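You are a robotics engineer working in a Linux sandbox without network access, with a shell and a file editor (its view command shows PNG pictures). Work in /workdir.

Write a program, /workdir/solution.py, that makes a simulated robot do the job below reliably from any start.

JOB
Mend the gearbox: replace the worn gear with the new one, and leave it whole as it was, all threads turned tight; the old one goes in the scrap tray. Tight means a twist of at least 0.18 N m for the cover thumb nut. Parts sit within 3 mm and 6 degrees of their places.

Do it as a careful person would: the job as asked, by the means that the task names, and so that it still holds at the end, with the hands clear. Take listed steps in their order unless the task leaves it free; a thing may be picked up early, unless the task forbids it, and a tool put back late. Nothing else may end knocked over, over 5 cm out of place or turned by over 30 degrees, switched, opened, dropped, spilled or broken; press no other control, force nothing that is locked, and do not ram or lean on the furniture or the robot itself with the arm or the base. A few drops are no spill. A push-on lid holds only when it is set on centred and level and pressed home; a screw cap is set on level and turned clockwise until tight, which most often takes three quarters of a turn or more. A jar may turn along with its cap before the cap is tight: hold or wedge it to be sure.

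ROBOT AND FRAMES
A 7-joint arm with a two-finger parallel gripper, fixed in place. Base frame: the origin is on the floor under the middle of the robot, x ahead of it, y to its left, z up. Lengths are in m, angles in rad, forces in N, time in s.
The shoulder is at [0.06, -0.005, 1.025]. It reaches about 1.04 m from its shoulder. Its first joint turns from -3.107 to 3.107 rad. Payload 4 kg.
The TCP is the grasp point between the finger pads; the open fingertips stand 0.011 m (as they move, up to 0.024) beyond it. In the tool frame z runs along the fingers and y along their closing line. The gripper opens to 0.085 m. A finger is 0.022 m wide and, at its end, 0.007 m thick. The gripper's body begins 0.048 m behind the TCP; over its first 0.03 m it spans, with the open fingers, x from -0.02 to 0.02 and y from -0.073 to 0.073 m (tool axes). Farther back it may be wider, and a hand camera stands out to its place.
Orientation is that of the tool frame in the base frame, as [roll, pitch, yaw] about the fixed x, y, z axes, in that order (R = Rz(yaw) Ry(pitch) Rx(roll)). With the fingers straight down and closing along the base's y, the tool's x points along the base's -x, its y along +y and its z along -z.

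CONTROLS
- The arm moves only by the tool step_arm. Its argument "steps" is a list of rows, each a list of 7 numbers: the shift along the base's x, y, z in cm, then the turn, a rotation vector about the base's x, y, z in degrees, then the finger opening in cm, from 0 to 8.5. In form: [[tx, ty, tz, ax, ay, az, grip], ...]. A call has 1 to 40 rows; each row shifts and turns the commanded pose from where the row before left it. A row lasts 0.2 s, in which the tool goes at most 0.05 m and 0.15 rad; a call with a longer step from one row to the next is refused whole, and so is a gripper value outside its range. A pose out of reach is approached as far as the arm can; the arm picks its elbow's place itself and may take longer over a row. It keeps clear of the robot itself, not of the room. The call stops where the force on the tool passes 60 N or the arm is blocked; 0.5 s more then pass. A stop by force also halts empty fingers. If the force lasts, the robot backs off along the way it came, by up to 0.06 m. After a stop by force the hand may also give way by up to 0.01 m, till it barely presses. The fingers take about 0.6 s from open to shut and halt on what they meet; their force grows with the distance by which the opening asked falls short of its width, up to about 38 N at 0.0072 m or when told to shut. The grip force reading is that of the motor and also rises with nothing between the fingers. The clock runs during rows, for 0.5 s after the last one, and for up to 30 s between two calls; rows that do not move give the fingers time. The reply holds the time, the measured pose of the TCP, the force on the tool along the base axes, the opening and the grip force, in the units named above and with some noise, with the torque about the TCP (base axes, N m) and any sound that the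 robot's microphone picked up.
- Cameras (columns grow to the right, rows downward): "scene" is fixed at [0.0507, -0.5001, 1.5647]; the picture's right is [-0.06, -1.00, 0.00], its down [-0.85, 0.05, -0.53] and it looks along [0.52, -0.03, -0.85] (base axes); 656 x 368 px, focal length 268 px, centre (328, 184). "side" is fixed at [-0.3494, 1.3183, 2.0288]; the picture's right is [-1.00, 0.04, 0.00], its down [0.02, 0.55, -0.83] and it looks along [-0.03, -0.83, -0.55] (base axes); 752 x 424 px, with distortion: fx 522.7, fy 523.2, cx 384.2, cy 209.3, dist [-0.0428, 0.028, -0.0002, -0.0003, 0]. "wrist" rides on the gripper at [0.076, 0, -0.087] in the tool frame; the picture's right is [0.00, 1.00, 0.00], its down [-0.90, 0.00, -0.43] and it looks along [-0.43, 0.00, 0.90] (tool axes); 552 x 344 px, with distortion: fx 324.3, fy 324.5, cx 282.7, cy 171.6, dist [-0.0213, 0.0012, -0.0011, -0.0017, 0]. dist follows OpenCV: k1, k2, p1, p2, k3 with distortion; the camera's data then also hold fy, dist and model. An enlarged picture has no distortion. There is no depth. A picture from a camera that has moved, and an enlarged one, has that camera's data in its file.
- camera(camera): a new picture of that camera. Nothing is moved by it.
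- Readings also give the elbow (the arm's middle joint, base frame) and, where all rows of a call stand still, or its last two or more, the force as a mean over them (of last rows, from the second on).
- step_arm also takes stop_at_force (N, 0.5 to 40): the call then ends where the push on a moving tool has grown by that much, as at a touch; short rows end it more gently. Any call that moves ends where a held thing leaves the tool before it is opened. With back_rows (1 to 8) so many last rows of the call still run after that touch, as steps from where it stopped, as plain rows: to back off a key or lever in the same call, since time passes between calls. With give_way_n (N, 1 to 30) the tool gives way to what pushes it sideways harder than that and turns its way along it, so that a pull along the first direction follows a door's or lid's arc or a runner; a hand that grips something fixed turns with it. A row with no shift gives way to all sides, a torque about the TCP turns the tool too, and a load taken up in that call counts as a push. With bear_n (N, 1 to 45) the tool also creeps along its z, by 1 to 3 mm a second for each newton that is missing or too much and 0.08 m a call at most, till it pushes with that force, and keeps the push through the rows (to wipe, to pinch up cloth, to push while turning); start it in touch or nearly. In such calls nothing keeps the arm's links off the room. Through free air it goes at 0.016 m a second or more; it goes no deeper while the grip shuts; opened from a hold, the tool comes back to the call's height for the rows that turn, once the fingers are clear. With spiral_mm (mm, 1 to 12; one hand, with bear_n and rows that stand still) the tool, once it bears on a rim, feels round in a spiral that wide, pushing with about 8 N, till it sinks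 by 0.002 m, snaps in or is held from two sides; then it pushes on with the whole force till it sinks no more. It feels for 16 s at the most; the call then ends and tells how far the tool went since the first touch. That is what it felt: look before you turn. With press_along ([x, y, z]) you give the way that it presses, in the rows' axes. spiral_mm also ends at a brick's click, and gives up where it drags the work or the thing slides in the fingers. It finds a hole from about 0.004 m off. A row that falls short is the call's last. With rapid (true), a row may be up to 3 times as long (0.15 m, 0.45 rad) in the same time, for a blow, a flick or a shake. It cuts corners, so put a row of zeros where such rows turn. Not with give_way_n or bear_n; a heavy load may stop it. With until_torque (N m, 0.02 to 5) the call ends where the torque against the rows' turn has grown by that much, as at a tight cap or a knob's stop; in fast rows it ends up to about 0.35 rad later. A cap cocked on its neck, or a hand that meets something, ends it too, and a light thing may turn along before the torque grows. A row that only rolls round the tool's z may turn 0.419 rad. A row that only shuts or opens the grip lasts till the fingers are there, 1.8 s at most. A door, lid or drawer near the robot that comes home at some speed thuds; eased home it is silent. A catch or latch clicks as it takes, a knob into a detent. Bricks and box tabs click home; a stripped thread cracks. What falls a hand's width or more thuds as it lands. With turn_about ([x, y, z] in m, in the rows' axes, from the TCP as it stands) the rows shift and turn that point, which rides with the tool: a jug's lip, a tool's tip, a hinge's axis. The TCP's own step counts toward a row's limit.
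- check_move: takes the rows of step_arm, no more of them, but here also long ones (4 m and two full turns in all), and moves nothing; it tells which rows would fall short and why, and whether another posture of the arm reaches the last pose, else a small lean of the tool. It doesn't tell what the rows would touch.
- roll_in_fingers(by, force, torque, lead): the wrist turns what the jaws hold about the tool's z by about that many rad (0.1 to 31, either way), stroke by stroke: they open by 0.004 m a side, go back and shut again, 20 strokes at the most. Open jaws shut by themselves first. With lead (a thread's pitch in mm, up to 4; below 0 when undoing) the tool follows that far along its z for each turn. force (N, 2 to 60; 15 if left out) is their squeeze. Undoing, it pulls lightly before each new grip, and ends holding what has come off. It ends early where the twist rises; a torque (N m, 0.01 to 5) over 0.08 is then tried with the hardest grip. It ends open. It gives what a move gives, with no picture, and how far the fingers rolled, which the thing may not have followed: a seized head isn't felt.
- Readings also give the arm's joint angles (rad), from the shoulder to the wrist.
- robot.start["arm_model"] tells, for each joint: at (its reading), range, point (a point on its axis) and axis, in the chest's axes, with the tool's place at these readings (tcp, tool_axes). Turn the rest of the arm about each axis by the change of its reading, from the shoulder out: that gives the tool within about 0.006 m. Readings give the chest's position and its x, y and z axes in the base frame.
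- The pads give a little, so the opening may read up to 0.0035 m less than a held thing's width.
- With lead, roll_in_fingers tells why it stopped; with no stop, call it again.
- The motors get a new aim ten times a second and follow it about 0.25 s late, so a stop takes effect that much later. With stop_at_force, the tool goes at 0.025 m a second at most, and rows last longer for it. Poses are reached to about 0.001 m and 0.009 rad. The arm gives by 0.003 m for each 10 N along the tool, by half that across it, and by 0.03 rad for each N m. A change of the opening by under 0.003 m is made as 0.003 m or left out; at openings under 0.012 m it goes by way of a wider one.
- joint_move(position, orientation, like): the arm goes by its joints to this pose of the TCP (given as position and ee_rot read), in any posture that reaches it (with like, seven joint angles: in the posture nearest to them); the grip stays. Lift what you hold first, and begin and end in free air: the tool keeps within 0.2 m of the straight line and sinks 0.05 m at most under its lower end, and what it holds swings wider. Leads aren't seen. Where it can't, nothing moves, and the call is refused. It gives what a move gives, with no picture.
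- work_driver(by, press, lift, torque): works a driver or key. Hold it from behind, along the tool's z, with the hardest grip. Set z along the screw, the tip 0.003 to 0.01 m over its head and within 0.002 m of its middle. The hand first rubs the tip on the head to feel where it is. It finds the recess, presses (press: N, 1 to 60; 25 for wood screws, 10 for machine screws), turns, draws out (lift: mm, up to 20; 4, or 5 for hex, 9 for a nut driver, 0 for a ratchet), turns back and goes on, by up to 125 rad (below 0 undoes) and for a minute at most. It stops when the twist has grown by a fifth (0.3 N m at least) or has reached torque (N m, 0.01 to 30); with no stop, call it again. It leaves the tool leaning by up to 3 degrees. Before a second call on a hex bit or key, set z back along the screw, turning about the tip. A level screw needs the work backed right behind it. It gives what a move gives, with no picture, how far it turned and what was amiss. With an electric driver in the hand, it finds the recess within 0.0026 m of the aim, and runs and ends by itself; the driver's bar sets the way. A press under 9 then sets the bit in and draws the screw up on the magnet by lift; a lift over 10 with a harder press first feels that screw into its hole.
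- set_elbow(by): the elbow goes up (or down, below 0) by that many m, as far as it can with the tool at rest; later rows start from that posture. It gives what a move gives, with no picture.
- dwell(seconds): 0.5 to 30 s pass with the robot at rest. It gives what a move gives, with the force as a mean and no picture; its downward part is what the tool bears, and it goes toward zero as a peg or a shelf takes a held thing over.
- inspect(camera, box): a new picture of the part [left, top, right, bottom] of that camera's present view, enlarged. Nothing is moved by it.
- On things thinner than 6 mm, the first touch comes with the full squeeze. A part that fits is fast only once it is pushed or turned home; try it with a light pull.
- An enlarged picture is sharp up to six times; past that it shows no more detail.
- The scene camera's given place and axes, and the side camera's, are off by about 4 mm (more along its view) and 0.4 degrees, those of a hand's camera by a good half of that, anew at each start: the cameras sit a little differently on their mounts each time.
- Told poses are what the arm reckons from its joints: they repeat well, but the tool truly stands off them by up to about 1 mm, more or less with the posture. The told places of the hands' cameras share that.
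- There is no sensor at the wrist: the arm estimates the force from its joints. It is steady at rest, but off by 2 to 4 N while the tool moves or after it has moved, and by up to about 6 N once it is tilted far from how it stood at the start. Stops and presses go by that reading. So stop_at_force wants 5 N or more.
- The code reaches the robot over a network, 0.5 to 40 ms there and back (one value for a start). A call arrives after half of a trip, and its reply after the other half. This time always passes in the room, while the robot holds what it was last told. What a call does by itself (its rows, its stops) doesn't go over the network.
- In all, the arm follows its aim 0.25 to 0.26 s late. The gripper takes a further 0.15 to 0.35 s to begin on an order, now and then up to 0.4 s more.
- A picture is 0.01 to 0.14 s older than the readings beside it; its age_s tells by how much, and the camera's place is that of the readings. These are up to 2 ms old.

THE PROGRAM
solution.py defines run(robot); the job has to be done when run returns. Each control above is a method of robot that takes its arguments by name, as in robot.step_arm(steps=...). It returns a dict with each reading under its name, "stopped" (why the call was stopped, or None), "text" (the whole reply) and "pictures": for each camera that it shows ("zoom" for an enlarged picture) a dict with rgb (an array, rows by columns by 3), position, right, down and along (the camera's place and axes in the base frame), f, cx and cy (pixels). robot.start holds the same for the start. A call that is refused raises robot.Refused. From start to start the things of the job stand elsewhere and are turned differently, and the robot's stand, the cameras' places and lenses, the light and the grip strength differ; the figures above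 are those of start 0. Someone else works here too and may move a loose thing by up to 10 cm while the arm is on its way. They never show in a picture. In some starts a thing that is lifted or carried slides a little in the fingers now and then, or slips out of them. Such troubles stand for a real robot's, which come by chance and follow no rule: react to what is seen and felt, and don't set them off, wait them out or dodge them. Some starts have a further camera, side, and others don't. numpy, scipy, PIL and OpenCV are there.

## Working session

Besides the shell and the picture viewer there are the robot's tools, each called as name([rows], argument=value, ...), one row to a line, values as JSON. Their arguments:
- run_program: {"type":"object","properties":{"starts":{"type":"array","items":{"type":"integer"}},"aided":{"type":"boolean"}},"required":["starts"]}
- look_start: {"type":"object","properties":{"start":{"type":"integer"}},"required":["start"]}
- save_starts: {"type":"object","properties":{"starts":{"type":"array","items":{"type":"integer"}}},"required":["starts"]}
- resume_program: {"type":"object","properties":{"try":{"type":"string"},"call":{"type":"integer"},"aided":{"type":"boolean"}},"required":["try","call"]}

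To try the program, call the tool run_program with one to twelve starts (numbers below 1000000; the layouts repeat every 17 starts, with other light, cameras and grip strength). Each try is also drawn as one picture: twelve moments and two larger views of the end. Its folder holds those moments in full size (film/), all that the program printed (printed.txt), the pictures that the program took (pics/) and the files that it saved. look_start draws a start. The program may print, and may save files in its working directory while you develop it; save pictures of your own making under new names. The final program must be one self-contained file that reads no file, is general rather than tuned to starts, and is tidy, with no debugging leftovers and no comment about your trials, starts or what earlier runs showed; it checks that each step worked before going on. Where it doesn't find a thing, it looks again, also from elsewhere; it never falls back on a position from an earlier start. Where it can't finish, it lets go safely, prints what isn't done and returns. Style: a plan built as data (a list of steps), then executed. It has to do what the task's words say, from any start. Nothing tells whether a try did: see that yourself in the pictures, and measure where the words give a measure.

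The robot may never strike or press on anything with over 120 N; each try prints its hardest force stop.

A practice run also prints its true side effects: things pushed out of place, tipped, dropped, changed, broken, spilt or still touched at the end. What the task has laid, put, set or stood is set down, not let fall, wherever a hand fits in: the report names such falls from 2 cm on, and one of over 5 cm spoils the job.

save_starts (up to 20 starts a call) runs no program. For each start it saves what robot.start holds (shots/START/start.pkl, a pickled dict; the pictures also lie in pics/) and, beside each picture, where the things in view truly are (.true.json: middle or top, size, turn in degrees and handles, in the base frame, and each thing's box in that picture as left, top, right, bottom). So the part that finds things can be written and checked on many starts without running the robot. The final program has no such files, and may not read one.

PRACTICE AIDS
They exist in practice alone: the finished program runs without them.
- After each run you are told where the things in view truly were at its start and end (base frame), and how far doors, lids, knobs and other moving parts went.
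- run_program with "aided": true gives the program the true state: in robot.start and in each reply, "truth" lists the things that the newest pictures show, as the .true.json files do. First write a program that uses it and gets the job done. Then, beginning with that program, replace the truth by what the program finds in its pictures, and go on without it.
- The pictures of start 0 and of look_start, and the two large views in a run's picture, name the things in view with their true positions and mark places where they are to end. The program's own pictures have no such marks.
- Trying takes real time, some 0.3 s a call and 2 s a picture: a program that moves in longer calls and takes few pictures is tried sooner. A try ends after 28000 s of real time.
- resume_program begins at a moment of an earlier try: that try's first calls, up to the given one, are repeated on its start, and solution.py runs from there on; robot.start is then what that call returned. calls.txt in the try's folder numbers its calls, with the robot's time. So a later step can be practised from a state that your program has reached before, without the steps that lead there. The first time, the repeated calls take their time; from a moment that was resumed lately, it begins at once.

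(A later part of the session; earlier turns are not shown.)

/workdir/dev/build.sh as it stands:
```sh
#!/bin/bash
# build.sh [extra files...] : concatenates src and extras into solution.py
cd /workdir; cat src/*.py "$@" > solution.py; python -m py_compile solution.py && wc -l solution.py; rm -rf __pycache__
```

```bash
cd /workdir; cat src/g_plan.py
```

```text
# ---------------------------------------------------------------- choosing grips and places

SPARE = 14                                  # how much wider than a part the fingers come down
MOST_LEAN = 72
EASE = 12                                   # from how far a tilt any part drops back into its rest
REGRIP = 50                                 # the cost of putting a part down on its way
AWKWARD = 150                               # the cost from which a way is compared with roundabout ones
SHOVE, RUN_UP = 55, 19                      # how far a part is pushed, and how far behind it the fingers come down
RELIEF_CELL = 2.0
CLEARANCES = ({2: np.inf, 6: 8}, {6: np.inf, 12: 25, 24: 8})    # costs by distance, for the fingers and for the rest
ORIGIN = np.zeros((1, 3))


@dataclass(frozen=True)
class Grip:
    tool: np.ndarray                        # in the part's frame
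    width: float
    cost: float = 0.0
    firm: bool = True                       # good for work on the gearbox
    rough: bool = False                     # not at one of the part's holds, so that the part may shift
    side: float = 0.0                       # how far round a round part it is from the same grip in grips_of

    @property
    def opening(self):
        return min(self.width + SPARE, 85)


@dataclass(frozen=True)
class Places:
    """Where a part may be brought: to each of the poses moved to each of the spots, at a cost."""
    kind: str                               # 'seat', 'scrap tray', 'table' or 'way station'
    poses: np.ndarray
    spots: np.ndarray
    costs: np.ndarray
    alike: int = 1                          # so many poses in a row differ only by a round part's turn about its axis

    def poses_for(self, grip):
        return self.poses if self.kind == 'seat' else self.poses @ spin(-grip.side)


@lru_cache(None)
def grips_of(part):
    """The ways to hold a part: for a round one from one side only, since any other is as good."""
    grips = []
    for rank, hold in enumerate(part.holds):
        for side, pitch, depth in grid([0] if part.round else [0, 180], np.arange(-180, 180, 7.5), (6, 3.5, 1)):
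            tool = (pose(hold.centre, hold.turn) @ spin(side) @ pose(turn=(0, pitch, 0))
                    @ FLIP @ shift(z=depth - fingertip(hold.width)))
            grips.append(Grip(tool, hold.width, 12 * rank + 4 * (6 - depth), rank == 0 and depth > 3))
    return grips


@lru_cache(None)
def hand_points(opening):
    """Points over the fingers, then over the rest of the hand, each followed by the direction that it faces."""
    def faces(boxes, step):
        for low, high in boxes:
            for axis in range(3):
                for sign, end in (-1, low), (1, high):
                    points = grid(*([end[k]] if k == axis else np.linspace(a, b, math.ceil((b - a) / step) + 1)
                                    for k, (a, b) in enumerate(zip(low, high))))
                    yield np.c_[points, np.tile(sign * np.eye(3)[axis], (len(points), 1))]

    boxes = hand_boxes(opening)
    return np.vstack([*faces(boxes[[0, 1, 3, 4]], 5.6)]), np.vstack([*faces(boxes[[2, 5, 6, 7, 8]], 17)])


class Planner:
    """Chooses how to take a part and where to put it, for a hand that comes from above."""

    def __init__(self, world, part):
        self.world, self.arm, self.part = world, world.arm, part
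        size = (round(2 * EXTENT / RELIEF_CELL) + 1,) * 2
        heights = cv2.resize(300 * world.blocked.astype(np.float32), size, interpolation=cv2.INTER_NEAREST)
        for thing in world.standing(part):
            points = apply(thing.pose, thing.skin)
            np.maximum.at(heights, self.cells(points), points[:, 2] - world.table)
        self.relief = {margin: cv2.dilate(heights, cv2.getStructuringElement(cv2.MORPH_ELLIPSE, (margin + 1,) * 2))
                       for margins in CLEARANCES for margin in margins}
        self.bare = cv2.resize(world.bare, size, interpolation=cv2.INTER_NEAREST) & (self.relief[2] < 1)
        self.skin = part.skin[::1 + len(part.skin) // 300]

    def cells(self, points):
        index = (points[..., :2] - self.world.map_middle[:2] + EXTENT) / RELIEF_CELL + 0.5
        index = index.clip(0, 2 * EXTENT / RELIEF_CELL).astype(int)
        return index[..., 0], index[..., 1]

    # -- what a pose of the hand costs; infinite if it cannot be had

    def crowding(self, tool, spots, opening):
        """How close the hand comes to the table and to other things, when moved to each of the spots."""
        costs = np.zeros(len(spots))
        for points, gap, margins in zip(hand_points(round(opening)), (1, 5), CLEARANCES):
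            points = apply(tool, points[points[:, 3:] @ tool[2, :3] < -0.05, :3])
            heights = points[:, 2] + spots[0, 2] - self.world.table - gap
            if heights.min() < 0:
                return np.inf
            cells = self.cells(points + spots[:, None])
            for margin, cost in margins.items():
                costs[(heights < self.relief[margin][cells]).any(1)] += cost
        return costs

    def fouls(self, grip, tools):
        """Whether the hand, as it comes down and shuts, would meet the part itself beside its hold."""
        points = apply(inv(grip.tool), self.skin)
        wide = abs(points[:, 1]) > grip.width / 2 + 2
        under = points - np.arange(0, 41, 8)[:, None, None, None] * tools[:, None, 2, :3]
        fingers_hit = wide & (abs(under[..., 0]) < 12) & (under[..., 2] < fingertip(grip.width) + 1)
        return (fingers_hit | (abs(under[..., 0]) < 25) & (under[..., 2] < -44)).any((0, 2))

    def strain(self, tools, on_pin):
        """How awkward tool poses are for the arm."""
        twist, bend, span = self.arm.posture(tools)
        lean = angle_between(-tools[..., :3, 2], UP)
        short = self.arm.shortfall(shift(z=self.part.tip if on_pin else 10) @ tools)
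        possible = (abs(twist) <= TWIST) & (20 < bend) & (bend < 112) & (span > 330)
        possible &= short <= (self.part.slop if on_pin else 1.5)
        costs = 0.6 * lean + 0.03 * abs(twist) + 3 * short
        if on_pin:
            possible &= lean <= (MOST_LEAN if self.part.thread is None else 0.5)
            costs += 2 * AWKWARD * (lean > 20)
        return np.where(possible, costs, np.inf)

    def efforts(self, grip, places, on_pin=False):
        """The places' costs, with those of the hand that holds the part there."""
        tools = places.poses @ grip.tool
        able = (abs(tools[:, 2, 1]) < 0.35) & (angle_between(-tools[:, :3, 2], UP) < MOST_LEAN) & (grip.firm >= on_pin)
        costs = np.full(places.costs.shape, np.inf)
        if able.any() and costs.size:
            able[able] = ~self.fouls(grip, tools[able])
            moved = np.repeat(tools[able, None], len(places.spots), 1)
            moved[..., :3, 3] += places.spots
            costs[able] = places.costs[able] + self.strain(moved, on_pin)
        for tool, row in zip(tools, costs):
            if np.isfinite(row).any():
                row[np.isfinite(row)] += self.crowding(tool, places.spots[np.isfinite(row)], grip.opening)
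        return costs

    def eased(self, grip, place):
        """A pose from which the part tips into a place by itself, so that the hand need not lean so far."""
        lean = lean_of(place @ grip.tool)
        ease = min(norm(lean) - 25, self.part.settle if tilt_of(place) < 1 else EASE)
        if ease <= 0:
            return place
        return self.part.resting(pose(turn=-ease * lean / norm(lean)) @ place, self.part.foot(place))

    def arrivals(self, grip, places):
        """The cost of putting the part, so held, in each of the places."""
        if places.kind == 'seat':
            ready = (self.arm.posture(places.poses @ grip.tool)[0] >= TWIST - 20) | (self.part.thread is None)
            return np.where(ready[:, None], self.efforts(grip, places, True), np.inf)
        poses = places.poses_for(grip)
        near = angle_between(-(poses @ grip.tool)[:, :3, 2], UP) < MOST_LEAN + max(self.part.settle, EASE)
        poses = [self.eased(grip, place) if worth_it else place for place, worth_it in zip(poses, near)]
        return self.efforts(grip, replace(places, poses=shift(z=3) @ poses))

    # -- the options

    def picks(self):
        """The ways to take the part as it lies, cheapest first, as (cost, number in grips_of, grip)."""
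        part, up, found = self.part, self.part.pose[2, :3], []
        sides = [0] if not part.round else range(0, 360, 15) if abs(up[2]) > 0.95 else bearing(up) + np.r_[0, 180]
        here = Places('', part.pose @ [spin(side) for side in sides], ORIGIN, np.zeros((len(sides), 1)))
        for number, grip in enumerate(grips_of(part)):
            for side, cost in zip(sides, self.efforts(grip, here, self.world.on_pin(part))[:, 0]):
                if cost < np.inf:
                    turned = replace(grip, tool=spin(side) @ grip.tool, side=side)
                    swing = abs(self.arm.posture(part.pose @ turned.tool)[0] - self.arm.twist)
                    found.append((cost + grip.cost + 0.03 * swing, number, turned))
        return sorted(found, key=first)

    def pinches(self):
        """Rough grips across the part, however it lies, cheapest first, as (cost, grip)."""
        part, found, side = self.part, [], bearing(self.part.pose[2]) * self.part.round
        skin, here = apply(part.pose, part.skin), Places('', part.pose[None], ORIGIN, np.zeros((1, 1)))
        for centre in apply(part.pose, [part.middle, *(hold.centre for hold in part.holds)]):
            for yaw, pitch in grid(np.arange(0, 360, 15), np.arange(-45, 46, 7.5)):
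                frame = upright(centre, yaw) @ pose(turn=(0, pitch, 0)) @ FLIP
                depth = min(12, (centre[2] - skin[:, 2].min() - 2 - 11 * abs(frame[2, 0])) / -frame[2, 2])
                points = apply(inv(frame), skin)
                across = points[(abs(points[:, 0]) < 11) & (points[:, 2] < depth), 1]
                width = np.ptp(across) if len(across) else 0
                if 6 < width < 79 and depth > 0:
                    tool = frame @ shift(y=across.min() + width / 2, z=depth - fingertip(width))
                    grip = Grip(inv(part.pose) @ tool, width, firm=False, rough=True, side=side)
                    found.append((self.efforts(grip, here)[0, 0] + 0.2 * width - depth, grip))
        return sorted((option for option in found if option[0] < np.inf), key=first)

    def seats(self):
        yaws = np.arange(0, 360, max(self.part.period, 90) if self.part.period else 15)
        poses = np.array([self.world.seat_of(self.part) @ spin(yaw) for yaw in yaws])
        return Places('seat', poses, ORIGIN, 25.0 * (yaws[:, None] > 0) * (self.part.thread is None))

    def scrap(self):
        floor = apply(self.world.things['scrap tray'].pose, TRAY_FLOOR * UP)
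        poses = [self.part.resting(spin(yaw) @ pose(turn=rest), floor)
                 for rest in self.part.steady_rests for yaw in range(0, 360, 15)]
        return Places('scrap tray', np.array(poses), ORIGIN, np.zeros((len(poses), 1)))

    def parking(self, kind, rest=UPRIGHT):
        """Bare spots beside the churn where the part, in a rest, has room around it."""
        part, churn, bare = self.part, self.world.churn.pose, self.bare.copy()
        for other, place in self.world.kept_for.items():
            if kind == 'table' and other is not part and self.world.seated(other):
                cv2.fillConvexPoly(bare, cv2.convexHull(np.c_[self.cells(apply(place, other.corners))[::-1]]), 0)
        room = RELIEF_CELL * cv2.distanceTransform(bare, cv2.DIST_L2, 5)
        across = np.arange(-390, 391, 15 if kind == 'table' else 39)
        spots = churn[:3, 3] + grid(across, across, [0.0])
        spots = spots[room[self.cells(spots)] > 15]
        flips = (0, 180) if part.round and rest not in (UPRIGHT, ON_HEAD) else (0,)
        poses = np.array([part.resting(spin(yaw_of(churn) + yaw) @ pose(turn=rest) @ spin(flip), np.zeros(3))
                          for yaw in range(0, 360, 15 if kind == 'table' else 30) for flip in flips])
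        gaps = np.array([room[self.cells(spots[:, None] + apply(place, self.skin[::2]))].min(1) for place in poses])
        offsets = spots - churn[:3, 3]
        outward = offsets @ heading(bearing(churn[:3, 3] - self.arm.shoulder))
        brink = np.maximum(170 - np.array([self.world.inland[self.world.cell_of(spot)] for spot in spots]), 0)
        costs = (0.12 * abs(np.linalg.norm(offsets, axis=1) - 175) + 1.3 * np.maximum(40 - gaps, 0)
                 + 0.06 * np.maximum(outward, 0) + (0.002 if part.name == 'cover' else 0.006) * brink ** 2)
        costs[gaps < 8] = np.inf
        return Places(kind, poses, spots, costs, len(poses) if part.round and len(flips) == 1 else len(flips))

    def makeshift(self, goal):
        """The places that will do for a part that is only to be out of the way and cannot be stood up."""
        options = [self.parking('table', rest) for rest in self.part.steady_rests[1:] if goal == 'table']
        return [replace(places, costs=places.costs + 5 * AWKWARD) for places in options]

    def places(self, goal):
        return self.seats() if goal == 'seat' else self.scrap() if goal == 'scrap tray' else self.parking(goal)

    def routes(self, goal):
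        """Ways to the goal on which the part is put down and taken anew, perhaps more than once.

        Gives for each of grips_of the cost from there on, and the way stations with the same.
        """
        grips, goals = grips_of(self.part), self.places(goal)
        stations = [self.parking('way station', rest) for rest in self.part.steady_rests]
        if goal == 'table':
            goals = stations[0]
        direct = np.array([self.arrivals(grip, goals).min(initial=np.inf) for grip in grips])
        ins = [np.array([self.arrivals(grip, station) for grip in grips]) for station in stations]
        outs = [np.array([self.efforts(grip, station) + grip.cost for grip in grips]) for station in stations]
        onward, rests = direct, []
        for _ in range(3):
            rests = [(out + onward[:, None, None]).min(0) + REGRIP for out in outs]
            rests = [rest.reshape(-1, station.alike, len(station.spots)).min(1).repeat(station.alike, 0)
                     for rest, station in zip(rests, stations)]
            onward = np.min([direct, *((way + rest).min((1, 2), initial=np.inf) for way, rest in zip(ins, rests))], 0)
        return onward, [replace(station, costs=station.costs + rest) for station, rest in zip(stations, rests)]

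    # -- the choice

    def grip_for(self, goal):
        """The grip with which the part gets to its goal, or else nearer to that. None if there is no way to take it."""
        picks, places, options = self.picks(), self.places(goal), []
        for cost, _, grip in picks[:400]:
            if len(options) > (20 if goal == 'seat' else 2):
                break
            more = self.arrivals(grip, places).min(initial=np.inf)
            if more < AWKWARD:
                options.append((cost + more, grip))
        if not options:
            onward, stations = self.routes(goal)
            options = [(cost + onward[number], grip) for cost, number, grip in picks if onward[number] < np.inf]
        if not options:
            options = [(cost + self.best_place(grip, [places, *stations, *self.makeshift(goal)])[0], grip)
                       for cost, grip in self.pinches()[:20]]
        cost, grip = min(options, key=first, default=(np.inf, None))
        return grip if cost < np.inf else None

    def shoves(self, way):
        """The tool poses from which the shut fingers can push the part along a bearing, as (cost, pose)."""
        frame = upright(self.part.foot(self.part.pose), way)
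        skin = apply(inv(frame) @ self.part.pose, self.skin)
        for ahead, sideways, side, aside in grid((-40, -20, 0, 20, 40), range(-45, 46, 15), (-90, 90), (-7, 0, 7)):
            turn = pose(turn=(0, ahead, 0)) @ pose(turn=(sideways, 0, 0)) @ spin(side) @ FLIP
            rear = (skin[:, 0] - skin[:, 2] * math.tan(math.radians(max(ahead, 0)))).min()
            tool = frame @ shift(rear - RUN_UP, aside, 2.5 + abs(turn[2, :2]) @ (11, 7.5)) @ turn
            tool = tool @ shift(z=-fingertip(0))
            cost = self.strain(np.array([tool, pose((SHOVE + RUN_UP) * heading(way)) @ tool]), False).max()
            if cost < np.inf:
                yield cost + self.crowding(tool, ORIGIN, 0) + abs(aside) + 0.5 * abs(ahead), tool

    def shove(self):
        """How to push the part out into the open: the tool's pose behind it, and the direction."""
        part, world, found = self.part, self.world, []
        skin, steps = apply(part.pose, self.skin), np.linspace(0, 1, 6)[:, None, None]
        tightest = min(world.clearance(skin, part), 0) - 1.5
        for way in range(0, 360, 10):
            moved = skin + SHOVE * steps * heading(way)
            if not world.on_churn(part) and world.clearance(moved, part) > tightest:
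                hemmed = sum(np.mean(relief[self.cells(moved[-1])] > TRAY_FLOOR + 1) for relief in self.relief.values())
                brink = max(90 - world.inland[world.cell_of(moved[-1].mean(0))], 0)
                found += [(cost + 40 * hemmed + 0.03 * brink ** 2, tool, heading(way))
                          for cost, tool in self.shoves(way) if cost < np.inf]
        hand = np.vstack(hand_points(0))[:, :3]
        for _, tool, along in sorted(found, key=first)[:200]:
            if world.clearance(apply(tool, hand) + (SHOVE + RUN_UP) * steps * along, part) > 2:
                return tool, along
        raise Trouble('there is no way to take it')

    def best_place(self, grip, options):
        """The cheapest place among several sets of them, as (cost, pose, kind)."""
        found = [(np.inf, None, None)]
        for places in options:
            costs = self.arrivals(grip, places)
            for k in np.argsort(costs, axis=None)[:min(60, np.isfinite(costs).sum())]:
                turn, spot = np.unravel_index(k, costs.shape)
                place = pose(places.spots[spot]) @ places.poses_for(grip)[turn]
                swing = abs(self.arm.posture(place @ grip.tool)[0] - self.arm.twist)
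                found.append((costs[turn, spot] + 0.05 * swing, place, places.kind))
        return min(found, key=first)

    def keep_room(self):
        """Keep a spot on the table free for the part."""
        usual = min(grips_of(self.part), key=lambda grip: grip.cost + norm(lean_of(grip.tool)))
        _, place, kind = self.best_place(usual, [self.parking('table')])
        if kind:
            self.world.kept_for[self.part] = place

    def place_for(self, goal):
        """For the held part: the pose in which to let go of it, the pose that it then takes, and the kind of place."""
        grip = replace(self.world.grip, tool=inv(self.world.in_hand))
        places = self.places(goal)
        cost, place, kind = self.best_place(grip, [places])
        if cost > AWKWARD:
            cost, place, kind = self.best_place(grip, [places, *self.routes(goal)[1], *self.makeshift(goal)])
        if not kind:                        # it has slid so far in that the fingertips touch down first
            cost, place, kind = self.best_place(replace(grip, tool=grip.tool @ shift(z=-5)), [self.parking('table')])
        if not kind:
            raise Trouble('there is no place to put it')
        return place if kind == 'seat' else self.eased(grip, place), place, kind
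```

```bash
cd /workdir; export OMP_NUM_THREADS=1 OPENBLAS_NUM_THREADS=1; dev/build.sh; cp solution.py runs/036_solution.py; rm -rf /tmp/src_036; cp -r src /tmp/src_036; awk 'length>120' solution.py | wc -l; grep -n "DEV\|_say\|open(" solution.py; python3 -m pyflakes solution.py 2>&1 | head; diff runs/032_solution.py solution.py | grep -c '^[<>]'; head -20 dev/fake.py
```

```text
2027 solution.py
0
python3.13: No module named pyflakes
31
from lib import *
SRC = sorted(f[:-3] for f in os.listdir('/workdir/src') if f.endswith('.py'))
G = load_src(*SRC); globals().update(G)
from scipy.spatial import ConvexHull
_tri = {}
def faces(solid):
    if id(solid) not in _tri:
        out = []
        for pl in solid.planes:
            c = solid.corners[abs(solid.corners @ pl[:3] + pl[3]) < 0.03]
            if len(c) >= 3: out.append((pl, c))
        _tri[id(solid)] = out
    return _tri[id(solid)]
def render(cam, f, cx, cy, size, items, C):
    k = 2; W, H = size[0]*k, size[1]*k
    im = np.full((H, W, 3), 150, np.uint8); back = inv(cam)
    def px(P):
        p = apply(back, P); z = np.maximum(p[:, 2:], 5)
        return np.round(np.clip(((cx, cy) + f*p[:, :2]/z)*k - 0.5, -2e4, 2e4)*16).astype(np.int32)
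    def poly(P, col, convex=True):
```

run_program(starts=[1048,1049,1050,1051,1052,1053,1054,1055,1056,1057,1058,1059])

```text
start 1048: the program ran to its end; ended at 878 s after 372 calls; force stops 0; side effects: none; picture: runs/036_start1048/film.png
truly, at the start (base frame, m): ice cream churn middle [0.46, -0.477, 0.827], turned -135.0 degrees; new gear middle [0.603, -0.214, 0.764], turned -122.0 degrees; green double gear middle [0.424, -0.512, 0.877], turned -135.0 degrees; brass drive pinion middle [0.464, -0.522, 0.897], turned -135.0 degrees; clear gear cover middle [0.455, -0.476, 0.907], turned -135.0 degrees; orange spacer collar middle [0.464, -0.521, 0.907], turned -135.0 degrees; red churn crank middle [0.488, -0.497, 0.934], turned -135.0 degrees; cover thumb nut middle [0.495, -0.424, 0.909], turned -135.0 degrees; cover thumb nut middle [0.397, -0.462, 0.909], turned -135.0 degrees; black crank cap middle [0.464, -0.521, 0.933], turned -135.0 degrees; worn gear middle [0.46, -0.477, 0.874], turned -135.0 degrees; icream scrap top [0.183, -0.645, 0.752], turned -146.0 degrees
truly, at the end (base frame, m): ice cream churn middle [0.46, -0.477, 0.827], turned -135.0 degrees; new gear middle [0.46, -0.477, 0.874], turned -135.0 degrees; green double gear middle [0.424, -0.513, 0.877], turned -134.0 degrees; brass drive pinion middle [0.463, -0.522, 0.897], turned -135.0 degrees; clear gear cover middle [0.455, -0.477, 0.907], turned -135.0 degrees; orange spacer collar middle [0.463, -0.522, 0.907], turned -137.0 degrees; red churn crank middle [0.487, -0.498, 0.934], turned -134.0 degrees; cover thumb nut middle [0.495, -0.425, 0.909], turned -152.0 degrees; cover thumb nut middle [0.397, -0.463, 0.909], turned 90.0 degrees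; black crank cap middle [0.463, -0.522, 0.932], turned -117.0 degrees; worn gear middle [0.182, -0.647, 0.764], turned -165.0 degrees; icream scrap top [0.183, -0.645, 0.752], turned -146.0 degrees; churn leaflet middle [0.658, -0.674, 0.881], turned -135.0 degrees; blue spares tray middle [0.612, -0.22, 0.756], turned -122.0 degrees
Done: look the work over
Done: pull off the cap
Done: lift off the crank
Done: lift off the collar
Done: unscrew the front thumb nut
Done: unscrew the left thumb nut
Done: lift off the cover
Done: take out the pinion
Done: take out the green gear
Done: lay the worn gear in the scrap tray
Done: fit the new gear
Done: fit the green gear
Done: fit the pinion
Done: fit the cover
left thumb nut: tight at 0.34 N m
Done: screw the left thumb nut tight
front thumb nut: its thread does not take
front thumb nut: tight at 0.43 N m
Done: screw the front thumb nut tight
Done: fit the collar
Done: fit the crank
Done: press on the cap
Done: true up the crank
Done: check the scrap tray
Done: check the gearbox

start 1049: the program ran to its end; ended at 793 s after 345 calls; force stops 0; side effects: none; picture: runs/036_start1049/film.png
truly, at the start (base frame, m): ice cream churn middle [0.424, -0.37, 0.827], turned -135.0 degrees; new gear middle [0.583, -0.117, 0.764], turned -137.0 degrees; green double gear middle [0.389, -0.406, 0.877], turned -135.0 degrees; brass drive pinion middle [0.428, -0.416, 0.897], turned -135.0 degrees; clear gear cover middle [0.419, -0.37, 0.907], turned -135.0 degrees; orange spacer collar middle [0.429, -0.415, 0.907], turned -135.0 degrees; red churn crank middle [0.453, -0.391, 0.934], turned -135.0 degrees; cover thumb nut middle [0.46, -0.318, 0.909], turned -135.0 degrees; cover thumb nut middle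 [0.362, -0.356, 0.909], turned -135.0 degrees; black crank cap middle [0.429, -0.415, 0.933], turned -135.0 degrees; worn gear middle [0.424, -0.37, 0.874], turned -135.0 degrees; icream scrap top [0.167, -0.528, 0.752], turned -148.0 degrees
truly, at the end (base frame, m): ice cream churn middle [0.424, -0.37, 0.827], turned -135.0 degrees; new gear middle [0.424, -0.37, 0.874], turned -136.0 degrees; green double gear middle [0.388, -0.406, 0.877], turned -132.0 degrees; brass drive pinion middle [0.428, -0.416, 0.897], turned -137.0 degrees; clear gear cover middle [0.419, -0.37, 0.907], turned -135.0 degrees; orange spacer collar middle [0.428, -0.416, 0.907], turned -128.0 degrees; red churn crank middle [0.452, -0.392, 0.934], turned -135.0 degrees; cover thumb nut middle [0.46, -0.318, 0.909], turned -180.0 degrees; cover thumb nut middle [0.362, -0.356, 0.909], turned 152.0 degrees; black crank cap middle [0.429, -0.416, 0.933], turned -124.0 degrees; worn gear middle [0.167, -0.527, 0.764], turned -164.0 degrees; icream scrap top [0.167, -0.528, 0.752], turned -148.0 degrees; churn leaflet middle [0.622, -0.568, 0.881], turned -135.0 degrees; blue spares tray middle [0.59, -0.125, 0.756], turned -137.0 degrees; scrap tray middle [0.167, -0.528, 0.756], turned -148.0 degrees
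Done: look the work over
Done: pull off the cap
Done: lift off the crank
Done: lift off the collar
Done: unscrew the front thumb nut
Done: unscrew the left thumb nut
Done: lift off the cover
Done: take out the pinion
Done: take out the green gear
Done: lay the worn gear in the scrap tray
Done: fit the new gear
Done: fit the green gear
Done: fit the pinion
Done: fit the cover
left thumb nut: tight at 0.64 N m
Done: screw the left thumb nut tight
front thumb nut: tight at 0.58 N m
Done: screw the front thumb nut tight
Done: fit the collar
Done: fit the crank
Done: press on the cap
Done: true up the crank
Done: check the scrap tray
Done: check the gearbox

start 1050: the program ran to its end; ended at 820 s after 344 calls; force stops 0; side effects: none; picture: runs/036_start1050/film.png
truly, at the start (base frame, m): ice cream churn middle [0.389, -0.477, 0.827], turned -135.0 degrees; new gear middle [0.55, -0.2, 0.764], turned -115.0 degrees; green double gear middle [0.354, -0.512, 0.877], turned -135.0 degrees; brass drive pinion middle [0.393, -0.522, 0.897], turned -135.0 degrees; clear gear cover middle [0.384, -0.476, 0.907], turned -135.0 degrees; orange spacer collar middle [0.393, -0.521, 0.907], turned -135.0 degrees; red churn crank middle [0.417, -0.497, 0.934], turned -135.0 degrees; cover thumb nut middle [0.424, -0.424, 0.909], turned -135.0 degrees; cover thumb nut middle [0.327, -0.462, 0.909], turned -135.0 degrees; black crank cap middle [0.394, -0.521, 0.933], turned -135.0 degrees; worn gear middle [0.389, -0.477, 0.874], turned -135.0 degrees; icream scrap top [0.143, -0.623, 0.752], turned -128.0 degrees
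truly, at the end (base frame, m): ice cream churn middle [0.389, -0.477, 0.827], turned -135.0 degrees; new gear middle [0.389, -0.477, 0.874], turned -135.0 degrees; green double gear middle [0.354, -0.512, 0.877], turned -134.0 degrees; brass drive pinion middle [0.392, -0.522, 0.897], turned -134.0 degrees; clear gear cover middle [0.385, -0.476, 0.907], turned -135.0 degrees; orange spacer collar middle [0.393, -0.522, 0.907], turned -134.0 degrees; red churn crank middle [0.416, -0.497, 0.934], turned -134.0 degrees; cover thumb nut middle [0.424, -0.425, 0.909], turned -168.0 degrees; cover thumb nut middle [0.327, -0.463, 0.909], turned -168.0 degrees; black crank cap middle [0.393, -0.521, 0.933], turned -135.0 degrees; worn gear middle [0.144, -0.624, 0.764], turned -165.0 degrees; icream scrap top [0.143, -0.623, 0.752], turned -128.0 degrees; churn leaflet middle [0.587, -0.674, 0.881], turned -135.0 degrees; scrap tray middle [0.143, -0.623, 0.756], turned -128.0 degrees
Done: look the work over
Done: pull off the cap
Done: lift off the crank
Done: lift off the collar
Done: unscrew the front thumb nut
Done: unscrew the left thumb nut
Done: lift off the cover
Done: take out the pinion
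Done: take out the green gear
Done: lay the worn gear in the scrap tray
Done: fit the new gear
Done: fit the green gear
Done: fit the pinion
Done: fit the cover
left thumb nut: tight at 0.49 N m
Done: screw the left thumb nut tight
front thumb nut: tight at 0.44 N m
Done: screw the front thumb nut tight
Done: fit the collar
Done: fit the crank
Done: press on the cap
Done: true up the crank
Done: check the scrap tray
Done: check the gearbox

start 1051: the program ran to its end; ended at 790 s after 333 calls; force stops 0; side effects: none; picture: runs/036_start1051/film.png
truly, at the start (base frame, m): ice cream churn middle [0.389, -0.547, 0.827], turned -135.0 degrees; new gear middle [0.555, -0.261, 0.764], turned -144.0 degrees; green double gear middle [0.354, -0.583, 0.877], turned -135.0 degrees; brass drive pinion middle [0.393, -0.592, 0.897], turned -135.0 degrees; clear gear cover middle [0.384, -0.547, 0.907], turned -135.0 degrees; orange spacer collar middle [0.393, -0.592, 0.907], turned -135.0 degrees; red churn crank middle [0.417, -0.568, 0.934], turned -135.0 degrees; cover thumb nut middle [0.424, -0.495, 0.909], turned -135.0 degrees; cover thumb nut middle [0.327, -0.533, 0.909], turned -135.0 degrees; black crank cap middle [0.394, -0.592, 0.933], turned -135.0 degrees; worn gear middle [0.389, -0.547, 0.874], turned -135.0 degrees; icream scrap top [0.119, -0.707, 0.752], turned -109.0 degrees
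truly, at the end (base frame, m): ice cream churn middle [0.389, -0.548, 0.827], turned -135.0 degrees; new gear middle [0.389, -0.548, 0.874], turned -135.0 degrees; green double gear middle [0.354, -0.583, 0.877], turned -134.0 degrees; brass drive pinion middle [0.392, -0.593, 0.897], turned -136.0 degrees; clear gear cover middle [0.384, -0.548, 0.907], turned -135.0 degrees; orange spacer collar middle [0.393, -0.594, 0.907], turned -136.0 degrees; red churn crank middle [0.417, -0.569, 0.934], turned -136.0 degrees; cover thumb nut middle [0.424, -0.495, 0.909], turned 108.0 degrees; cover thumb nut middle [0.327, -0.534, 0.909], turned -167.0 degrees; black crank cap middle [0.393, -0.593, 0.932], turned -134.0 degrees; worn gear middle [0.119, -0.71, 0.764], turned -150.0 degrees; icream scrap top [0.119, -0.707, 0.752], turned -109.0 degrees; churn leaflet middle [0.587, -0.745, 0.881], turned -135.0 degrees
Done: look the work over
Done: pull off the cap
Done: lift off the crank
Done: lift off the collar
Done: unscrew the front thumb nut
Done: unscrew the left thumb nut
Done: lift off the cover
Done: take out the pinion
Done: take out the green gear
Done: lay the worn gear in the scrap tray
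Done: fit the new gear
Done: fit the green gear
Done: fit the pinion
Done: fit the cover
left thumb nut: tight at 0.50 N m
Done: screw the left thumb nut tight
front thumb nut: tight at 0.43 N m
Done: screw the front thumb nut tight
Done: fit the collar
Done: fit the crank
Done: press on the cap
Done: true up the crank
Done: check the scrap tray
Done: check the gearbox

start 1052: the program ran to its end; ended at 778 s after 333 calls; force stops 0; side effects: none; picture: runs/036_start1052/film.png
truly, at the start (base frame, m): ice cream churn middle [0.424, -0.441, 0.827], turned -135.0 degrees; new gear middle [0.591, -0.177, 0.764], turned -133.0 degrees; green double gear middle [0.389, -0.477, 0.877], turned -135.0 degrees; brass drive pinion middle [0.428, -0.486, 0.897], turned -135.0 degrees; clear gear cover middle [0.419, -0.44, 0.907], turned -135.0 degrees; orange spacer collar middle [0.429, -0.486, 0.907], turned -135.0 degrees; red churn crank middle [0.453, -0.462, 0.934], turned -135.0 degrees; cover thumb nut middle [0.46, -0.389, 0.909], turned -135.0 degrees; cover thumb nut middle [0.362, -0.427, 0.909], turned -135.0 degrees; black crank cap middle [0.429, -0.486, 0.933], turned -135.0 degrees; worn gear middle [0.424, -0.441, 0.874], turned -135.0 degrees; icream scrap top [0.191, -0.575, 0.752], turned -137.0 degrees
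truly, at the end (base frame, m): ice cream churn middle [0.425, -0.441, 0.827], turned -135.0 degrees; new gear middle [0.425, -0.441, 0.874], turned -135.0 degrees; green double gear middle [0.389, -0.477, 0.877], turned -134.0 degrees; brass drive pinion middle [0.428, -0.486, 0.897], turned -136.0 degrees; clear gear cover middle [0.42, -0.441, 0.907], turned -136.0 degrees; orange spacer collar middle [0.428, -0.487, 0.907], turned -135.0 degrees; red churn crank middle [0.453, -0.462, 0.934], turned -136.0 degrees; cover thumb nut middle [0.461, -0.389, 0.909], turned -169.0 degrees; cover thumb nut middle [0.363, -0.427, 0.909], turned -150.0 degrees; black crank cap middle [0.429, -0.486, 0.933], turned -133.0 degrees; worn gear middle [0.191, -0.575, 0.764], turned -166.0 degrees; icream scrap top [0.191, -0.575, 0.752], turned -137.0 degrees; churn leaflet middle [0.622, -0.639, 0.881], turned -135.0 degrees; scrap tray middle [0.191, -0.575, 0.756], turned -137.0 degrees
Done: look the work over
Done: pull off the cap
Done: lift off the crank
Done: lift off the collar
Done: unscrew the front thumb nut
Done: unscrew the left thumb nut
Done: lift off the cover
Done: take out the pinion
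Done: take out the green gear
Done: lay the worn gear in the scrap tray
Done: fit the new gear
Done: fit the green gear
Done: fit the pinion
Done: fit the cover
left thumb nut: tight at 0.46 N m
Done: screw the left thumb nut tight
front thumb nut: tight at 0.56 N m
Done: screw the front thumb nut tight
Done: fit the collar
Done: fit the crank
Done: press on the cap
Done: true up the crank
Done: check the scrap tray
Done: check the gearbox

start 1053: the program ran to its end; ended at 801 s after 346 calls; force stops 0; side effects: none; picture: runs/036_start1053/film.png
truly, at the start (base frame, m): ice cream churn middle [0.495, -0.441, 0.827], turned -135.0 degrees; new gear middle [0.63, -0.204, 0.764], turned -129.0 degrees; green double gear middle [0.46, -0.477, 0.877], turned -135.0 degrees; brass drive pinion middle [0.499, -0.486, 0.897], turned -135.0 degrees; clear gear cover middle [0.49, -0.44, 0.907], turned -135.0 degrees; orange spacer collar middle [0.499, -0.486, 0.907], turned -135.0 degrees; red churn crank middle [0.523, -0.462, 0.934], turned -135.0 degrees; cover thumb nut middle [0.53, -0.389, 0.909], turned -135.0 degrees; cover thumb nut middle [0.433, -0.427, 0.909], turned -135.0 degrees; black crank cap middle [0.5, -0.486, 0.933], turned -135.0 degrees; worn gear middle [0.495, -0.441, 0.874], turned -135.0 degrees; icream scrap top [0.209, -0.603, 0.752], turned -139.0 degrees; blue spares tray middle [0.638, -0.21, 0.756], turned -129.0 degrees
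truly, at the end (base frame, m): ice cream churn middle [0.495, -0.441, 0.827], turned -135.0 degrees; new gear middle [0.495, -0.441, 0.874], turned -135.0 degrees; green double gear middle [0.459, -0.476, 0.877], turned -138.0 degrees; brass drive pinion middle [0.498, -0.487, 0.897], turned -135.0 degrees; clear gear cover middle [0.49, -0.441, 0.907], turned -135.0 degrees; orange spacer collar middle [0.498, -0.487, 0.907], turned -135.0 degrees; red churn crank middle [0.523, -0.463, 0.934], turned -135.0 degrees; cover thumb nut middle [0.53, -0.389, 0.909], turned -153.0 degrees; cover thumb nut middle [0.433, -0.427, 0.909], turned 156.0 degrees; black crank cap middle [0.498, -0.486, 0.932], turned -147.0 degrees; worn gear middle [0.208, -0.603, 0.764], turned -166.0 degrees; icream scrap top [0.209, -0.603, 0.752], turned -139.0 degrees; churn leaflet middle [0.693, -0.639, 0.881], turned -135.0 degrees; blue spares tray middle [0.638, -0.21, 0.756], turned -129.0 degrees
Done: look the work over
Done: pull off the cap
Done: lift off the crank
Done: lift off the collar
Done: unscrew the front thumb nut
Done: unscrew the left thumb nut
Done: lift off the cover
Done: take out the pinion
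Done: take out the green gear
Done: lay the worn gear in the scrap tray
Done: fit the new gear
Done: fit the green gear
Done: fit the pinion
Done: fit the cover
left thumb nut: tight at 0.33 N m
Done: screw the left thumb nut tight
front thumb nut: tight at 0.55 N m
Done: screw the front thumb nut tight
Done: fit the collar
Done: fit the crank
Done: press on the cap
Done: true up the crank
Done: check the scrap tray
Done: check the gearbox

start 1054: the program ran to its end; ended at 801 s after 338 calls; force stops 0; side effects: none; picture: runs/036_start1054/film.png
truly, at the start (base frame, m): ice cream churn middle [0.46, -0.477, 0.827], turned -135.0 degrees; new gear middle [0.595, -0.229, 0.764], turned -134.0 degrees; green double gear middle [0.424, -0.512, 0.877], turned -135.0 degrees; brass drive pinion middle [0.464, -0.522, 0.897], turned -135.0 degrees; clear gear cover middle [0.455, -0.476, 0.907], turned -135.0 degrees; orange spacer collar middle [0.464, -0.521, 0.907], turned -135.0 degrees; red churn crank middle [0.488, -0.497, 0.934], turned -135.0 degrees; cover thumb nut middle [0.495, -0.424, 0.909], turned -135.0 degrees; cover thumb nut middle [0.397, -0.462, 0.909], turned -135.0 degrees; black crank cap middle [0.464, -0.521, 0.933], turned -135.0 degrees; worn gear middle [0.46, -0.477, 0.874], turned -135.0 degrees; icream scrap top [0.199, -0.637, 0.752], turned -142.0 degrees; blue spares tray middle [0.602, -0.236, 0.756], turned -134.0 degrees
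truly, at the end (base frame, m): ice cream churn middle [0.461, -0.476, 0.827], turned -136.0 degrees; new gear middle [0.461, -0.476, 0.874], turned -136.0 degrees; green double gear middle [0.425, -0.511, 0.877], turned -135.0 degrees; brass drive pinion middle [0.464, -0.522, 0.897], turned -137.0 degrees; clear gear cover middle [0.456, -0.475, 0.907], turned -137.0 degrees; orange spacer collar middle [0.464, -0.522, 0.907], turned -134.0 degrees; red churn crank middle [0.489, -0.499, 0.934], turned -137.0 degrees; cover thumb nut middle [0.497, -0.425, 0.909], turned -177.0 degrees; cover thumb nut middle [0.399, -0.461, 0.909], turned 99.0 degrees; black crank cap middle [0.464, -0.522, 0.932], turned -136.0 degrees; worn gear middle [0.199, -0.639, 0.764], turned -165.0 degrees; icream scrap top [0.199, -0.637, 0.752], turned -142.0 degrees; churn leaflet middle [0.658, -0.674, 0.881], turned -135.0 degrees; blue spares tray middle [0.602, -0.236, 0.756], turned -134.0 degrees; scrap tray middle [0.199, -0.637, 0.756], turned -142.0 degrees
Done: look the work over
Done: pull off the cap
Done: lift off the crank
Done: lift off the collar
Done: unscrew the front thumb nut
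Done: unscrew the left thumb nut
Done: lift off the cover
Done: take out the pinion
Done: take out the green gear
Done: lay the worn gear in the scrap tray
Done: fit the new gear
Done: fit the green gear
Done: fit the pinion
Done: fit the cover
left thumb nut: tight at 0.44 N m
Done: screw the left thumb nut tight
front thumb nut: tight at 0.41 N m
Done: screw the front thumb nut tight
Done: fit the collar
Done: fit the crank
Done: press on the cap
Done: true up the crank
Done: check the scrap tray
Done: check the gearbox

start 1055: the program ran to its end; ended at 6 s after 5 calls; force stops 0; side effects: none; picture: runs/036_start1055/film.png
truly, at the start (base frame, m): ice cream churn middle [0.495, -0.441, 0.827], turned -135.0 degrees; new gear middle [0.651, -0.173, 0.764], turned -132.0 degrees; green double gear middle [0.46, -0.477, 0.877], turned -135.0 degrees; brass drive pinion middle [0.499, -0.486, 0.897], turned -135.0 degrees; clear gear cover middle [0.49, -0.441, 0.907], turned -135.0 degrees; orange spacer collar middle [0.499, -0.486, 0.907], turned -135.0 degrees; red churn crank middle [0.523, -0.462, 0.934], turned -135.0 degrees; cover thumb nut middle [0.53, -0.389, 0.909], turned -135.0 degrees; cover thumb nut middle [0.433, -0.427, 0.909], turned -135.0 degrees; black crank cap middle [0.5, -0.486, 0.933], turned -135.0 degrees; worn gear middle [0.495, -0.441, 0.874], turned -135.0 degrees; icream scrap top [0.269, -0.592, 0.752], turned -136.0 degrees
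truly, at the end (base frame, m): ice cream churn middle [0.495, -0.441, 0.827], turned -135.0 degrees; new gear middle [0.651, -0.173, 0.764], turned -132.0 degrees; green double gear middle [0.46, -0.477, 0.877], turned -135.0 degrees; brass drive pinion middle [0.499, -0.486, 0.897], turned -135.0 degrees; clear gear cover middle [0.49, -0.441, 0.907], turned -135.0 degrees; orange spacer collar middle [0.499, -0.486, 0.907], turned -135.0 degrees; red churn crank middle [0.523, -0.462, 0.934], turned -135.0 degrees; cover thumb nut middle [0.53, -0.389, 0.909], turned -135.0 degrees; cover thumb nut middle [0.433, -0.427, 0.909], turned -135.0 degrees; black crank cap middle [0.5, -0.486, 0.933], turned -135.0 degrees; worn gear middle [0.495, -0.441, 0.874], turned -135.0 degrees; icream scrap top [0.269, -0.592, 0.752], turned -136.0 degrees
Stopped: the arm fell short. Not done: look the work over; pull off the cap; lift off the crank; lift off the collar; unscrew the front thumb nut; unscrew the left thumb nut; lift off the cover; take out the pinion; take out the green gear; lay the worn gear in the scrap tray; fit the new gear; fit the green gear; fit the pinion; fit the cover; screw the left thumb nut tight; screw the front thumb nut tight; fit the collar; fit the crank; press on the cap; true up the crank; check the scrap tray; check the gearbox.

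start 1056: the program ran to its end; ended at 818 s after 356 calls; force stops 0; side effects: none; picture: runs/036_start1056/film.png
truly, at the start (base frame, m): ice cream churn middle [0.424, -0.512, 0.827], turned -135.0 degrees; new gear middle [0.556, -0.27, 0.764], turned -148.0 degrees; green double gear middle [0.389, -0.547, 0.877], turned -135.0 degrees; brass drive pinion middle [0.428, -0.557, 0.897], turned -135.0 degrees; clear gear cover middle [0.419, -0.511, 0.907], turned -135.0 degrees; orange spacer collar middle [0.429, -0.557, 0.907], turned -135.0 degrees; red churn crank middle [0.453, -0.533, 0.934], turned -135.0 degrees; cover thumb nut middle [0.46, -0.46, 0.909], turned -135.0 degrees; cover thumb nut middle [0.362, -0.498, 0.909], turned -135.0 degrees; black crank cap middle [0.429, -0.556, 0.933], turned -135.0 degrees; worn gear middle [0.424, -0.512, 0.874], turned -135.0 degrees; icream scrap top [0.131, -0.686, 0.752], turned -139.0 degrees
truly, at the end (base frame, m): ice cream churn middle [0.424, -0.511, 0.827], turned -135.0 degrees; new gear middle [0.424, -0.512, 0.874], turned -135.0 degrees; green double gear middle [0.388, -0.547, 0.877], turned -137.0 degrees; brass drive pinion middle [0.427, -0.557, 0.897], turned -136.0 degrees; clear gear cover middle [0.418, -0.511, 0.907], turned -135.0 degrees; orange spacer collar middle [0.427, -0.557, 0.907], turned -137.0 degrees; red churn crank middle [0.451, -0.532, 0.934], turned -135.0 degrees; cover thumb nut middle [0.459, -0.459, 0.909], turned 26.0 degrees; cover thumb nut middle [0.362, -0.497, 0.909], turned 175.0 degrees; black crank cap middle [0.427, -0.556, 0.932], turned -147.0 degrees; worn gear middle [0.132, -0.686, 0.764], turned -162.0 degrees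; icream scrap top [0.131, -0.686, 0.752], turned -139.0 degrees; churn leaflet middle [0.622, -0.71, 0.881], turned -135.0 degrees; blue spares tray middle [0.561, -0.278, 0.756], turned -148.0 degrees
Done: look the work over
Done: pull off the cap
Done: lift off the crank
Done: lift off the collar
Done: unscrew the front thumb nut
Done: unscrew the left thumb nut
Done: lift off the cover
Done: take out the pinion
Done: take out the green gear
Done: lay the worn gear in the scrap tray
Done: fit the new gear
Done: fit the green gear
Done: fit the pinion
Done: fit the cover
left thumb nut: tight at 0.34 N m
Done: screw the left thumb nut tight
front thumb nut: tight at 0.49 N m
Done: screw the front thumb nut tight
Done: fit the collar
crank: stopped in row 1: the held thing left the tool; the commanded pose is now the measured one
Done: fit the crank
Done: press on the cap
Done: true up the crank
Done: check the scrap tray
Done: check the gearbox

start 1057: the program ran to its end; ended at 796 s after 336 calls; force stops 0; side effects: none; picture: runs/036_start1057/film.png
truly, at the start (base frame, m): ice cream churn middle [0.424, -0.512, 0.827], turned -135.0 degrees; new gear middle [0.603, -0.226, 0.764], turned -129.0 degrees; green double gear middle [0.389, -0.547, 0.877], turned -135.0 degrees; brass drive pinion middle [0.428, -0.557, 0.897], turned -135.0 degrees; clear gear cover middle [0.419, -0.511, 0.907], turned -135.0 degrees; orange spacer collar middle [0.429, -0.557, 0.907], turned -135.0 degrees; red churn crank middle [0.453, -0.533, 0.934], turned -135.0 degrees; cover thumb nut middle [0.46, -0.46, 0.909], turned -135.0 degrees; cover thumb nut middle [0.362, -0.498, 0.909], turned -135.0 degrees; black crank cap middle [0.429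, -0.556, 0.933], turned -135.0 degrees; worn gear middle [0.424, -0.512, 0.874], turned -135.0 degrees; icream scrap top [0.183, -0.657, 0.752], turned -152.0 degrees
truly, at the end (base frame, m): ice cream churn middle [0.424, -0.512, 0.827], turned -135.0 degrees; new gear middle [0.424, -0.512, 0.874], turned -135.0 degrees; green double gear middle [0.389, -0.548, 0.877], turned -135.0 degrees; brass drive pinion middle [0.428, -0.557, 0.897], turned -136.0 degrees; clear gear cover middle [0.419, -0.51, 0.907], turned -135.0 degrees; orange spacer collar middle [0.428, -0.557, 0.907], turned -135.0 degrees; red churn crank middle [0.453, -0.533, 0.934], turned -136.0 degrees; cover thumb nut middle [0.46, -0.46, 0.909], turned 65.0 degrees; cover thumb nut middle [0.362, -0.498, 0.909], turned 113.0 degrees; black crank cap middle [0.429, -0.556, 0.933], turned -124.0 degrees; worn gear middle [0.185, -0.656, 0.764], turned -165.0 degrees; icream scrap top [0.183, -0.657, 0.752], turned -152.0 degrees; churn leaflet middle [0.622, -0.71, 0.881], turned -135.0 degrees; scrap tray middle [0.183, -0.657, 0.756], turned -152.0 degrees
Done: look the work over
Done: pull off the cap
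Done: lift off the crank
Done: lift off the collar
Done: unscrew the front thumb nut
Done: unscrew the left thumb nut
Done: lift off the cover
Done: take out the pinion
Done: take out the green gear
Done: lay the worn gear in the scrap tray
Done: fit the new gear
Done: fit the green gear
Done: fit the pinion
Done: fit the cover
left thumb nut: tight at 0.60 N m
Done: screw the left thumb nut tight
front thumb nut: tight at 0.47 N m
Done: screw the front thumb nut tight
Done: fit the collar
Done: fit the crank
Done: press on the cap
Done: true up the crank
Done: check the scrap tray
Done: check the gearbox

start 1058: the program ran to its end; ended at 779 s after 335 calls; force stops 0; side effects: none; picture: runs/036_start1058/film.png
truly, at the start (base frame, m): ice cream churn middle [0.354, -0.441, 0.827], turned -135.0 degrees; new gear middle [0.492, -0.19, 0.764], turned -132.0 degrees; green double gear middle [0.318, -0.477, 0.877], turned -135.0 degrees; brass drive pinion middle [0.357, -0.486, 0.897], turned -135.0 degrees; clear gear cover middle [0.349, -0.44, 0.907], turned -135.0 degrees; orange spacer collar middle [0.358, -0.486, 0.907], turned -135.0 degrees; red churn crank middle [0.382, -0.462, 0.934], turned -135.0 degrees; cover thumb nut middle [0.389, -0.389, 0.909], turned -135.0 degrees; cover thumb nut middle [0.291, -0.427, 0.909], turned -135.0 degrees; black crank cap middle [0.358, -0.486, 0.933], turned -135.0 degrees; worn gear middle [0.354, -0.441, 0.874], turned -135.0 degrees; icream scrap top [0.123, -0.587, 0.752], turned -134.0 degrees
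truly, at the end (base frame, m): ice cream churn middle [0.353, -0.441, 0.827], turned -135.0 degrees; new gear middle [0.353, -0.441, 0.874], turned -135.0 degrees; green double gear middle [0.318, -0.476, 0.877], turned -134.0 degrees; brass drive pinion middle [0.357, -0.486, 0.897], turned -134.0 degrees; clear gear cover middle [0.348, -0.44, 0.907], turned -135.0 degrees; orange spacer collar middle [0.357, -0.486, 0.907], turned -138.0 degrees; red churn crank middle [0.382, -0.462, 0.934], turned -135.0 degrees; cover thumb nut middle [0.389, -0.389, 0.909], turned -98.0 degrees; cover thumb nut middle [0.291, -0.427, 0.909], turned 131.0 degrees; black crank cap middle [0.358, -0.486, 0.933], turned -135.0 degrees; worn gear middle [0.123, -0.588, 0.764], turned -165.0 degrees; icream scrap top [0.123, -0.587, 0.752], turned -134.0 degrees; churn leaflet middle [0.551, -0.639, 0.881], turned -135.0 degrees; scrap tray middle [0.123, -0.587, 0.756], turned -134.0 degrees; blue spares tray middle [0.499, -0.197, 0.756], turned -132.0 degrees
Done: look the work over
Done: pull off the cap
Done: lift off the crank
Done: lift off the collar
Done: unscrew the front thumb nut
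Done: unscrew the left thumb nut
Done: lift off the cover
Done: take out the pinion
Done: take out the green gear
Done: lay the worn gear in the scrap tray
Done: fit the new gear
Done: fit the green gear
Done: fit the pinion
Done: fit the cover
left thumb nut: tight at 0.30 N m
Done: screw the left thumb nut tight
front thumb nut: tight at 0.47 N m
Done: screw the front thumb nut tight
Done: fit the collar
Done: fit the crank
Done: press on the cap
Done: true up the crank
Done: check the scrap tray
Done: check the gearbox

start 1059: the program ran to its end; ended at 805 s after 336 calls; force stops 0; side effects: none; picture: runs/036_start1059/film.png
truly, at the start (base frame, m): ice cream churn middle [0.53, -0.476, 0.827], turned -135.0 degrees; new gear middle [0.661, -0.219, 0.764], turned -133.0 degrees; green double gear middle [0.495, -0.512, 0.877], turned -135.0 degrees; clear gear cover middle [0.525, -0.476, 0.907], turned -135.0 degrees; orange spacer collar middle [0.535, -0.521, 0.907], turned -135.0 degrees; red churn crank middle [0.559, -0.497, 0.934], turned -135.0 degrees; cover thumb nut middle [0.566, -0.424, 0.909], turned -135.0 degrees; cover thumb nut middle [0.468, -0.462, 0.909], turned -135.0 degrees; black crank cap middle [0.535, -0.521, 0.933], turned -135.0 degrees; worn gear middle [0.53, -0.476, 0.874], turned -135.0 degrees; icream scrap top [0.272, -0.64, 0.752], turned -139.0 degrees; scrap tray middle [0.272, -0.64, 0.756], turned -139.0 degrees
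truly, at the end (base frame, m): ice cream churn middle [0.53, -0.477, 0.827], turned -135.0 degrees; new gear middle [0.53, -0.477, 0.874], turned -135.0 degrees; green double gear middle [0.495, -0.512, 0.877], turned -134.0 degrees; brass drive pinion middle [0.533, -0.522, 0.897], turned -135.0 degrees; clear gear cover middle [0.525, -0.476, 0.907], turned -136.0 degrees; orange spacer collar middle [0.534, -0.522, 0.907], turned -135.0 degrees; red churn crank middle [0.557, -0.498, 0.934], turned -135.0 degrees; cover thumb nut middle [0.566, -0.424, 0.909], turned -163.0 degrees; cover thumb nut middle [0.468, -0.462, 0.909], turned 107.0 degrees; black crank cap middle [0.534, -0.522, 0.932], turned -135.0 degrees; worn gear middle [0.273, -0.641, 0.764], turned -165.0 degrees; icream scrap top [0.272, -0.64, 0.752], turned -139.0 degrees; churn leaflet middle [0.728, -0.674, 0.881], turned -135.0 degrees; blue spares tray middle [0.669, -0.226, 0.756], turned -133.0 degrees; scrap tray middle [0.272, -0.64, 0.756], turned -139.0 degrees
Done: look the work over
Done: pull off the cap
Done: lift off the crank
Done: lift off the collar
Done: unscrew the front thumb nut
Done: unscrew the left thumb nut
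Done: lift off the cover
Done: take out the pinion
Done: take out the green gear
Done: lay the worn gear in the scrap tray
Done: fit the new gear
Done: fit the green gear
Done: fit the pinion
Done: fit the cover
left thumb nut: tight at 0.59 N m
Done: screw the left thumb nut tight
front thumb nut: tight at 0.48 N m
Done: screw the front thumb nut tight
Done: fit the collar
Done: fit the crank
Done: press on the cap
Done: true up the crank
Done: check the scrap tray
Done: check the gearbox
```

```bash
cd /workdir; cat runs/036_start1055/calls.txt | cut -c1-1500; ls runs/036_start1055/pics runs/036_start1055/film; cat runs/036_start1055/pics/*.json | head -120
```

```text
1 0.1 s inspect
2 3.8 s step_arm
3 4.5 s step_arm
4 5.3 s step_arm
5 6.3 s step_arm
runs/036_start1055/film:
00_0s.png
01_0s.png
02_0s.png
03_5s.png
04_5s.png
05_5s.png
06_5s.png
07_5s.png
08_5s.png
09_6s.png
10_6s.png
11_6s.png

runs/036_start1055/pics:
000_scene.json
000_scene.png
000_side.json
000_side.png
000_wrist.json
000_wrist.png
001_zoom.json
001_zoom.png
{"position": [0.0509, -0.5003, 1.5649], "right": [-0.3612, -0.9325, 0.0], "down": [-0.5891, 0.2282, -0.7752], "along": [0.7229, -0.28, -0.6317], "f": 197.3, "cx": 328.0, "cy": 184.0, "age_s": 0.102}{"position": [0.6225, 0.5494, 1.9993], "right": [-0.775, 0.6319, 0.0], "down": [0.4769, 0.5849, -0.6561], "along": [-0.4146, -0.5085, -0.7547], "f": 448.3, "cx": 384.2, "cy": 209.3, "fy": 448.7, "dist": [-0.0428, 0.028, -0.0002, -0.0003, 0], "model": "radial", "age_s": 0.107}{"position": [0.2968, -0.0579, 1.252], "right": [-0.0032, 1.0, 0.0005], "down": [0.9026, 0.0027, 0.4307], "along": [0.4307, 0.0018, -0.9026], "f": 324.3, "cx": 282.7, "cy": 171.6, "fy": 324.5, "dist": [-0.0213, 0.0012, -0.0011, -0.0017, 0], "model": "radial", "age_s": 0.028}{"position":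 [0.0509, -0.5003, 1.5649], "right": [-0.3612, -0.9325, 0.0], "down": [-0.5891, 0.2282, -0.7752], "along": [0.7229, -0.28, -0.6317], "f": 197.3, "cx": 328.0, "cy": 184.0, "age_s": 0.079}
```

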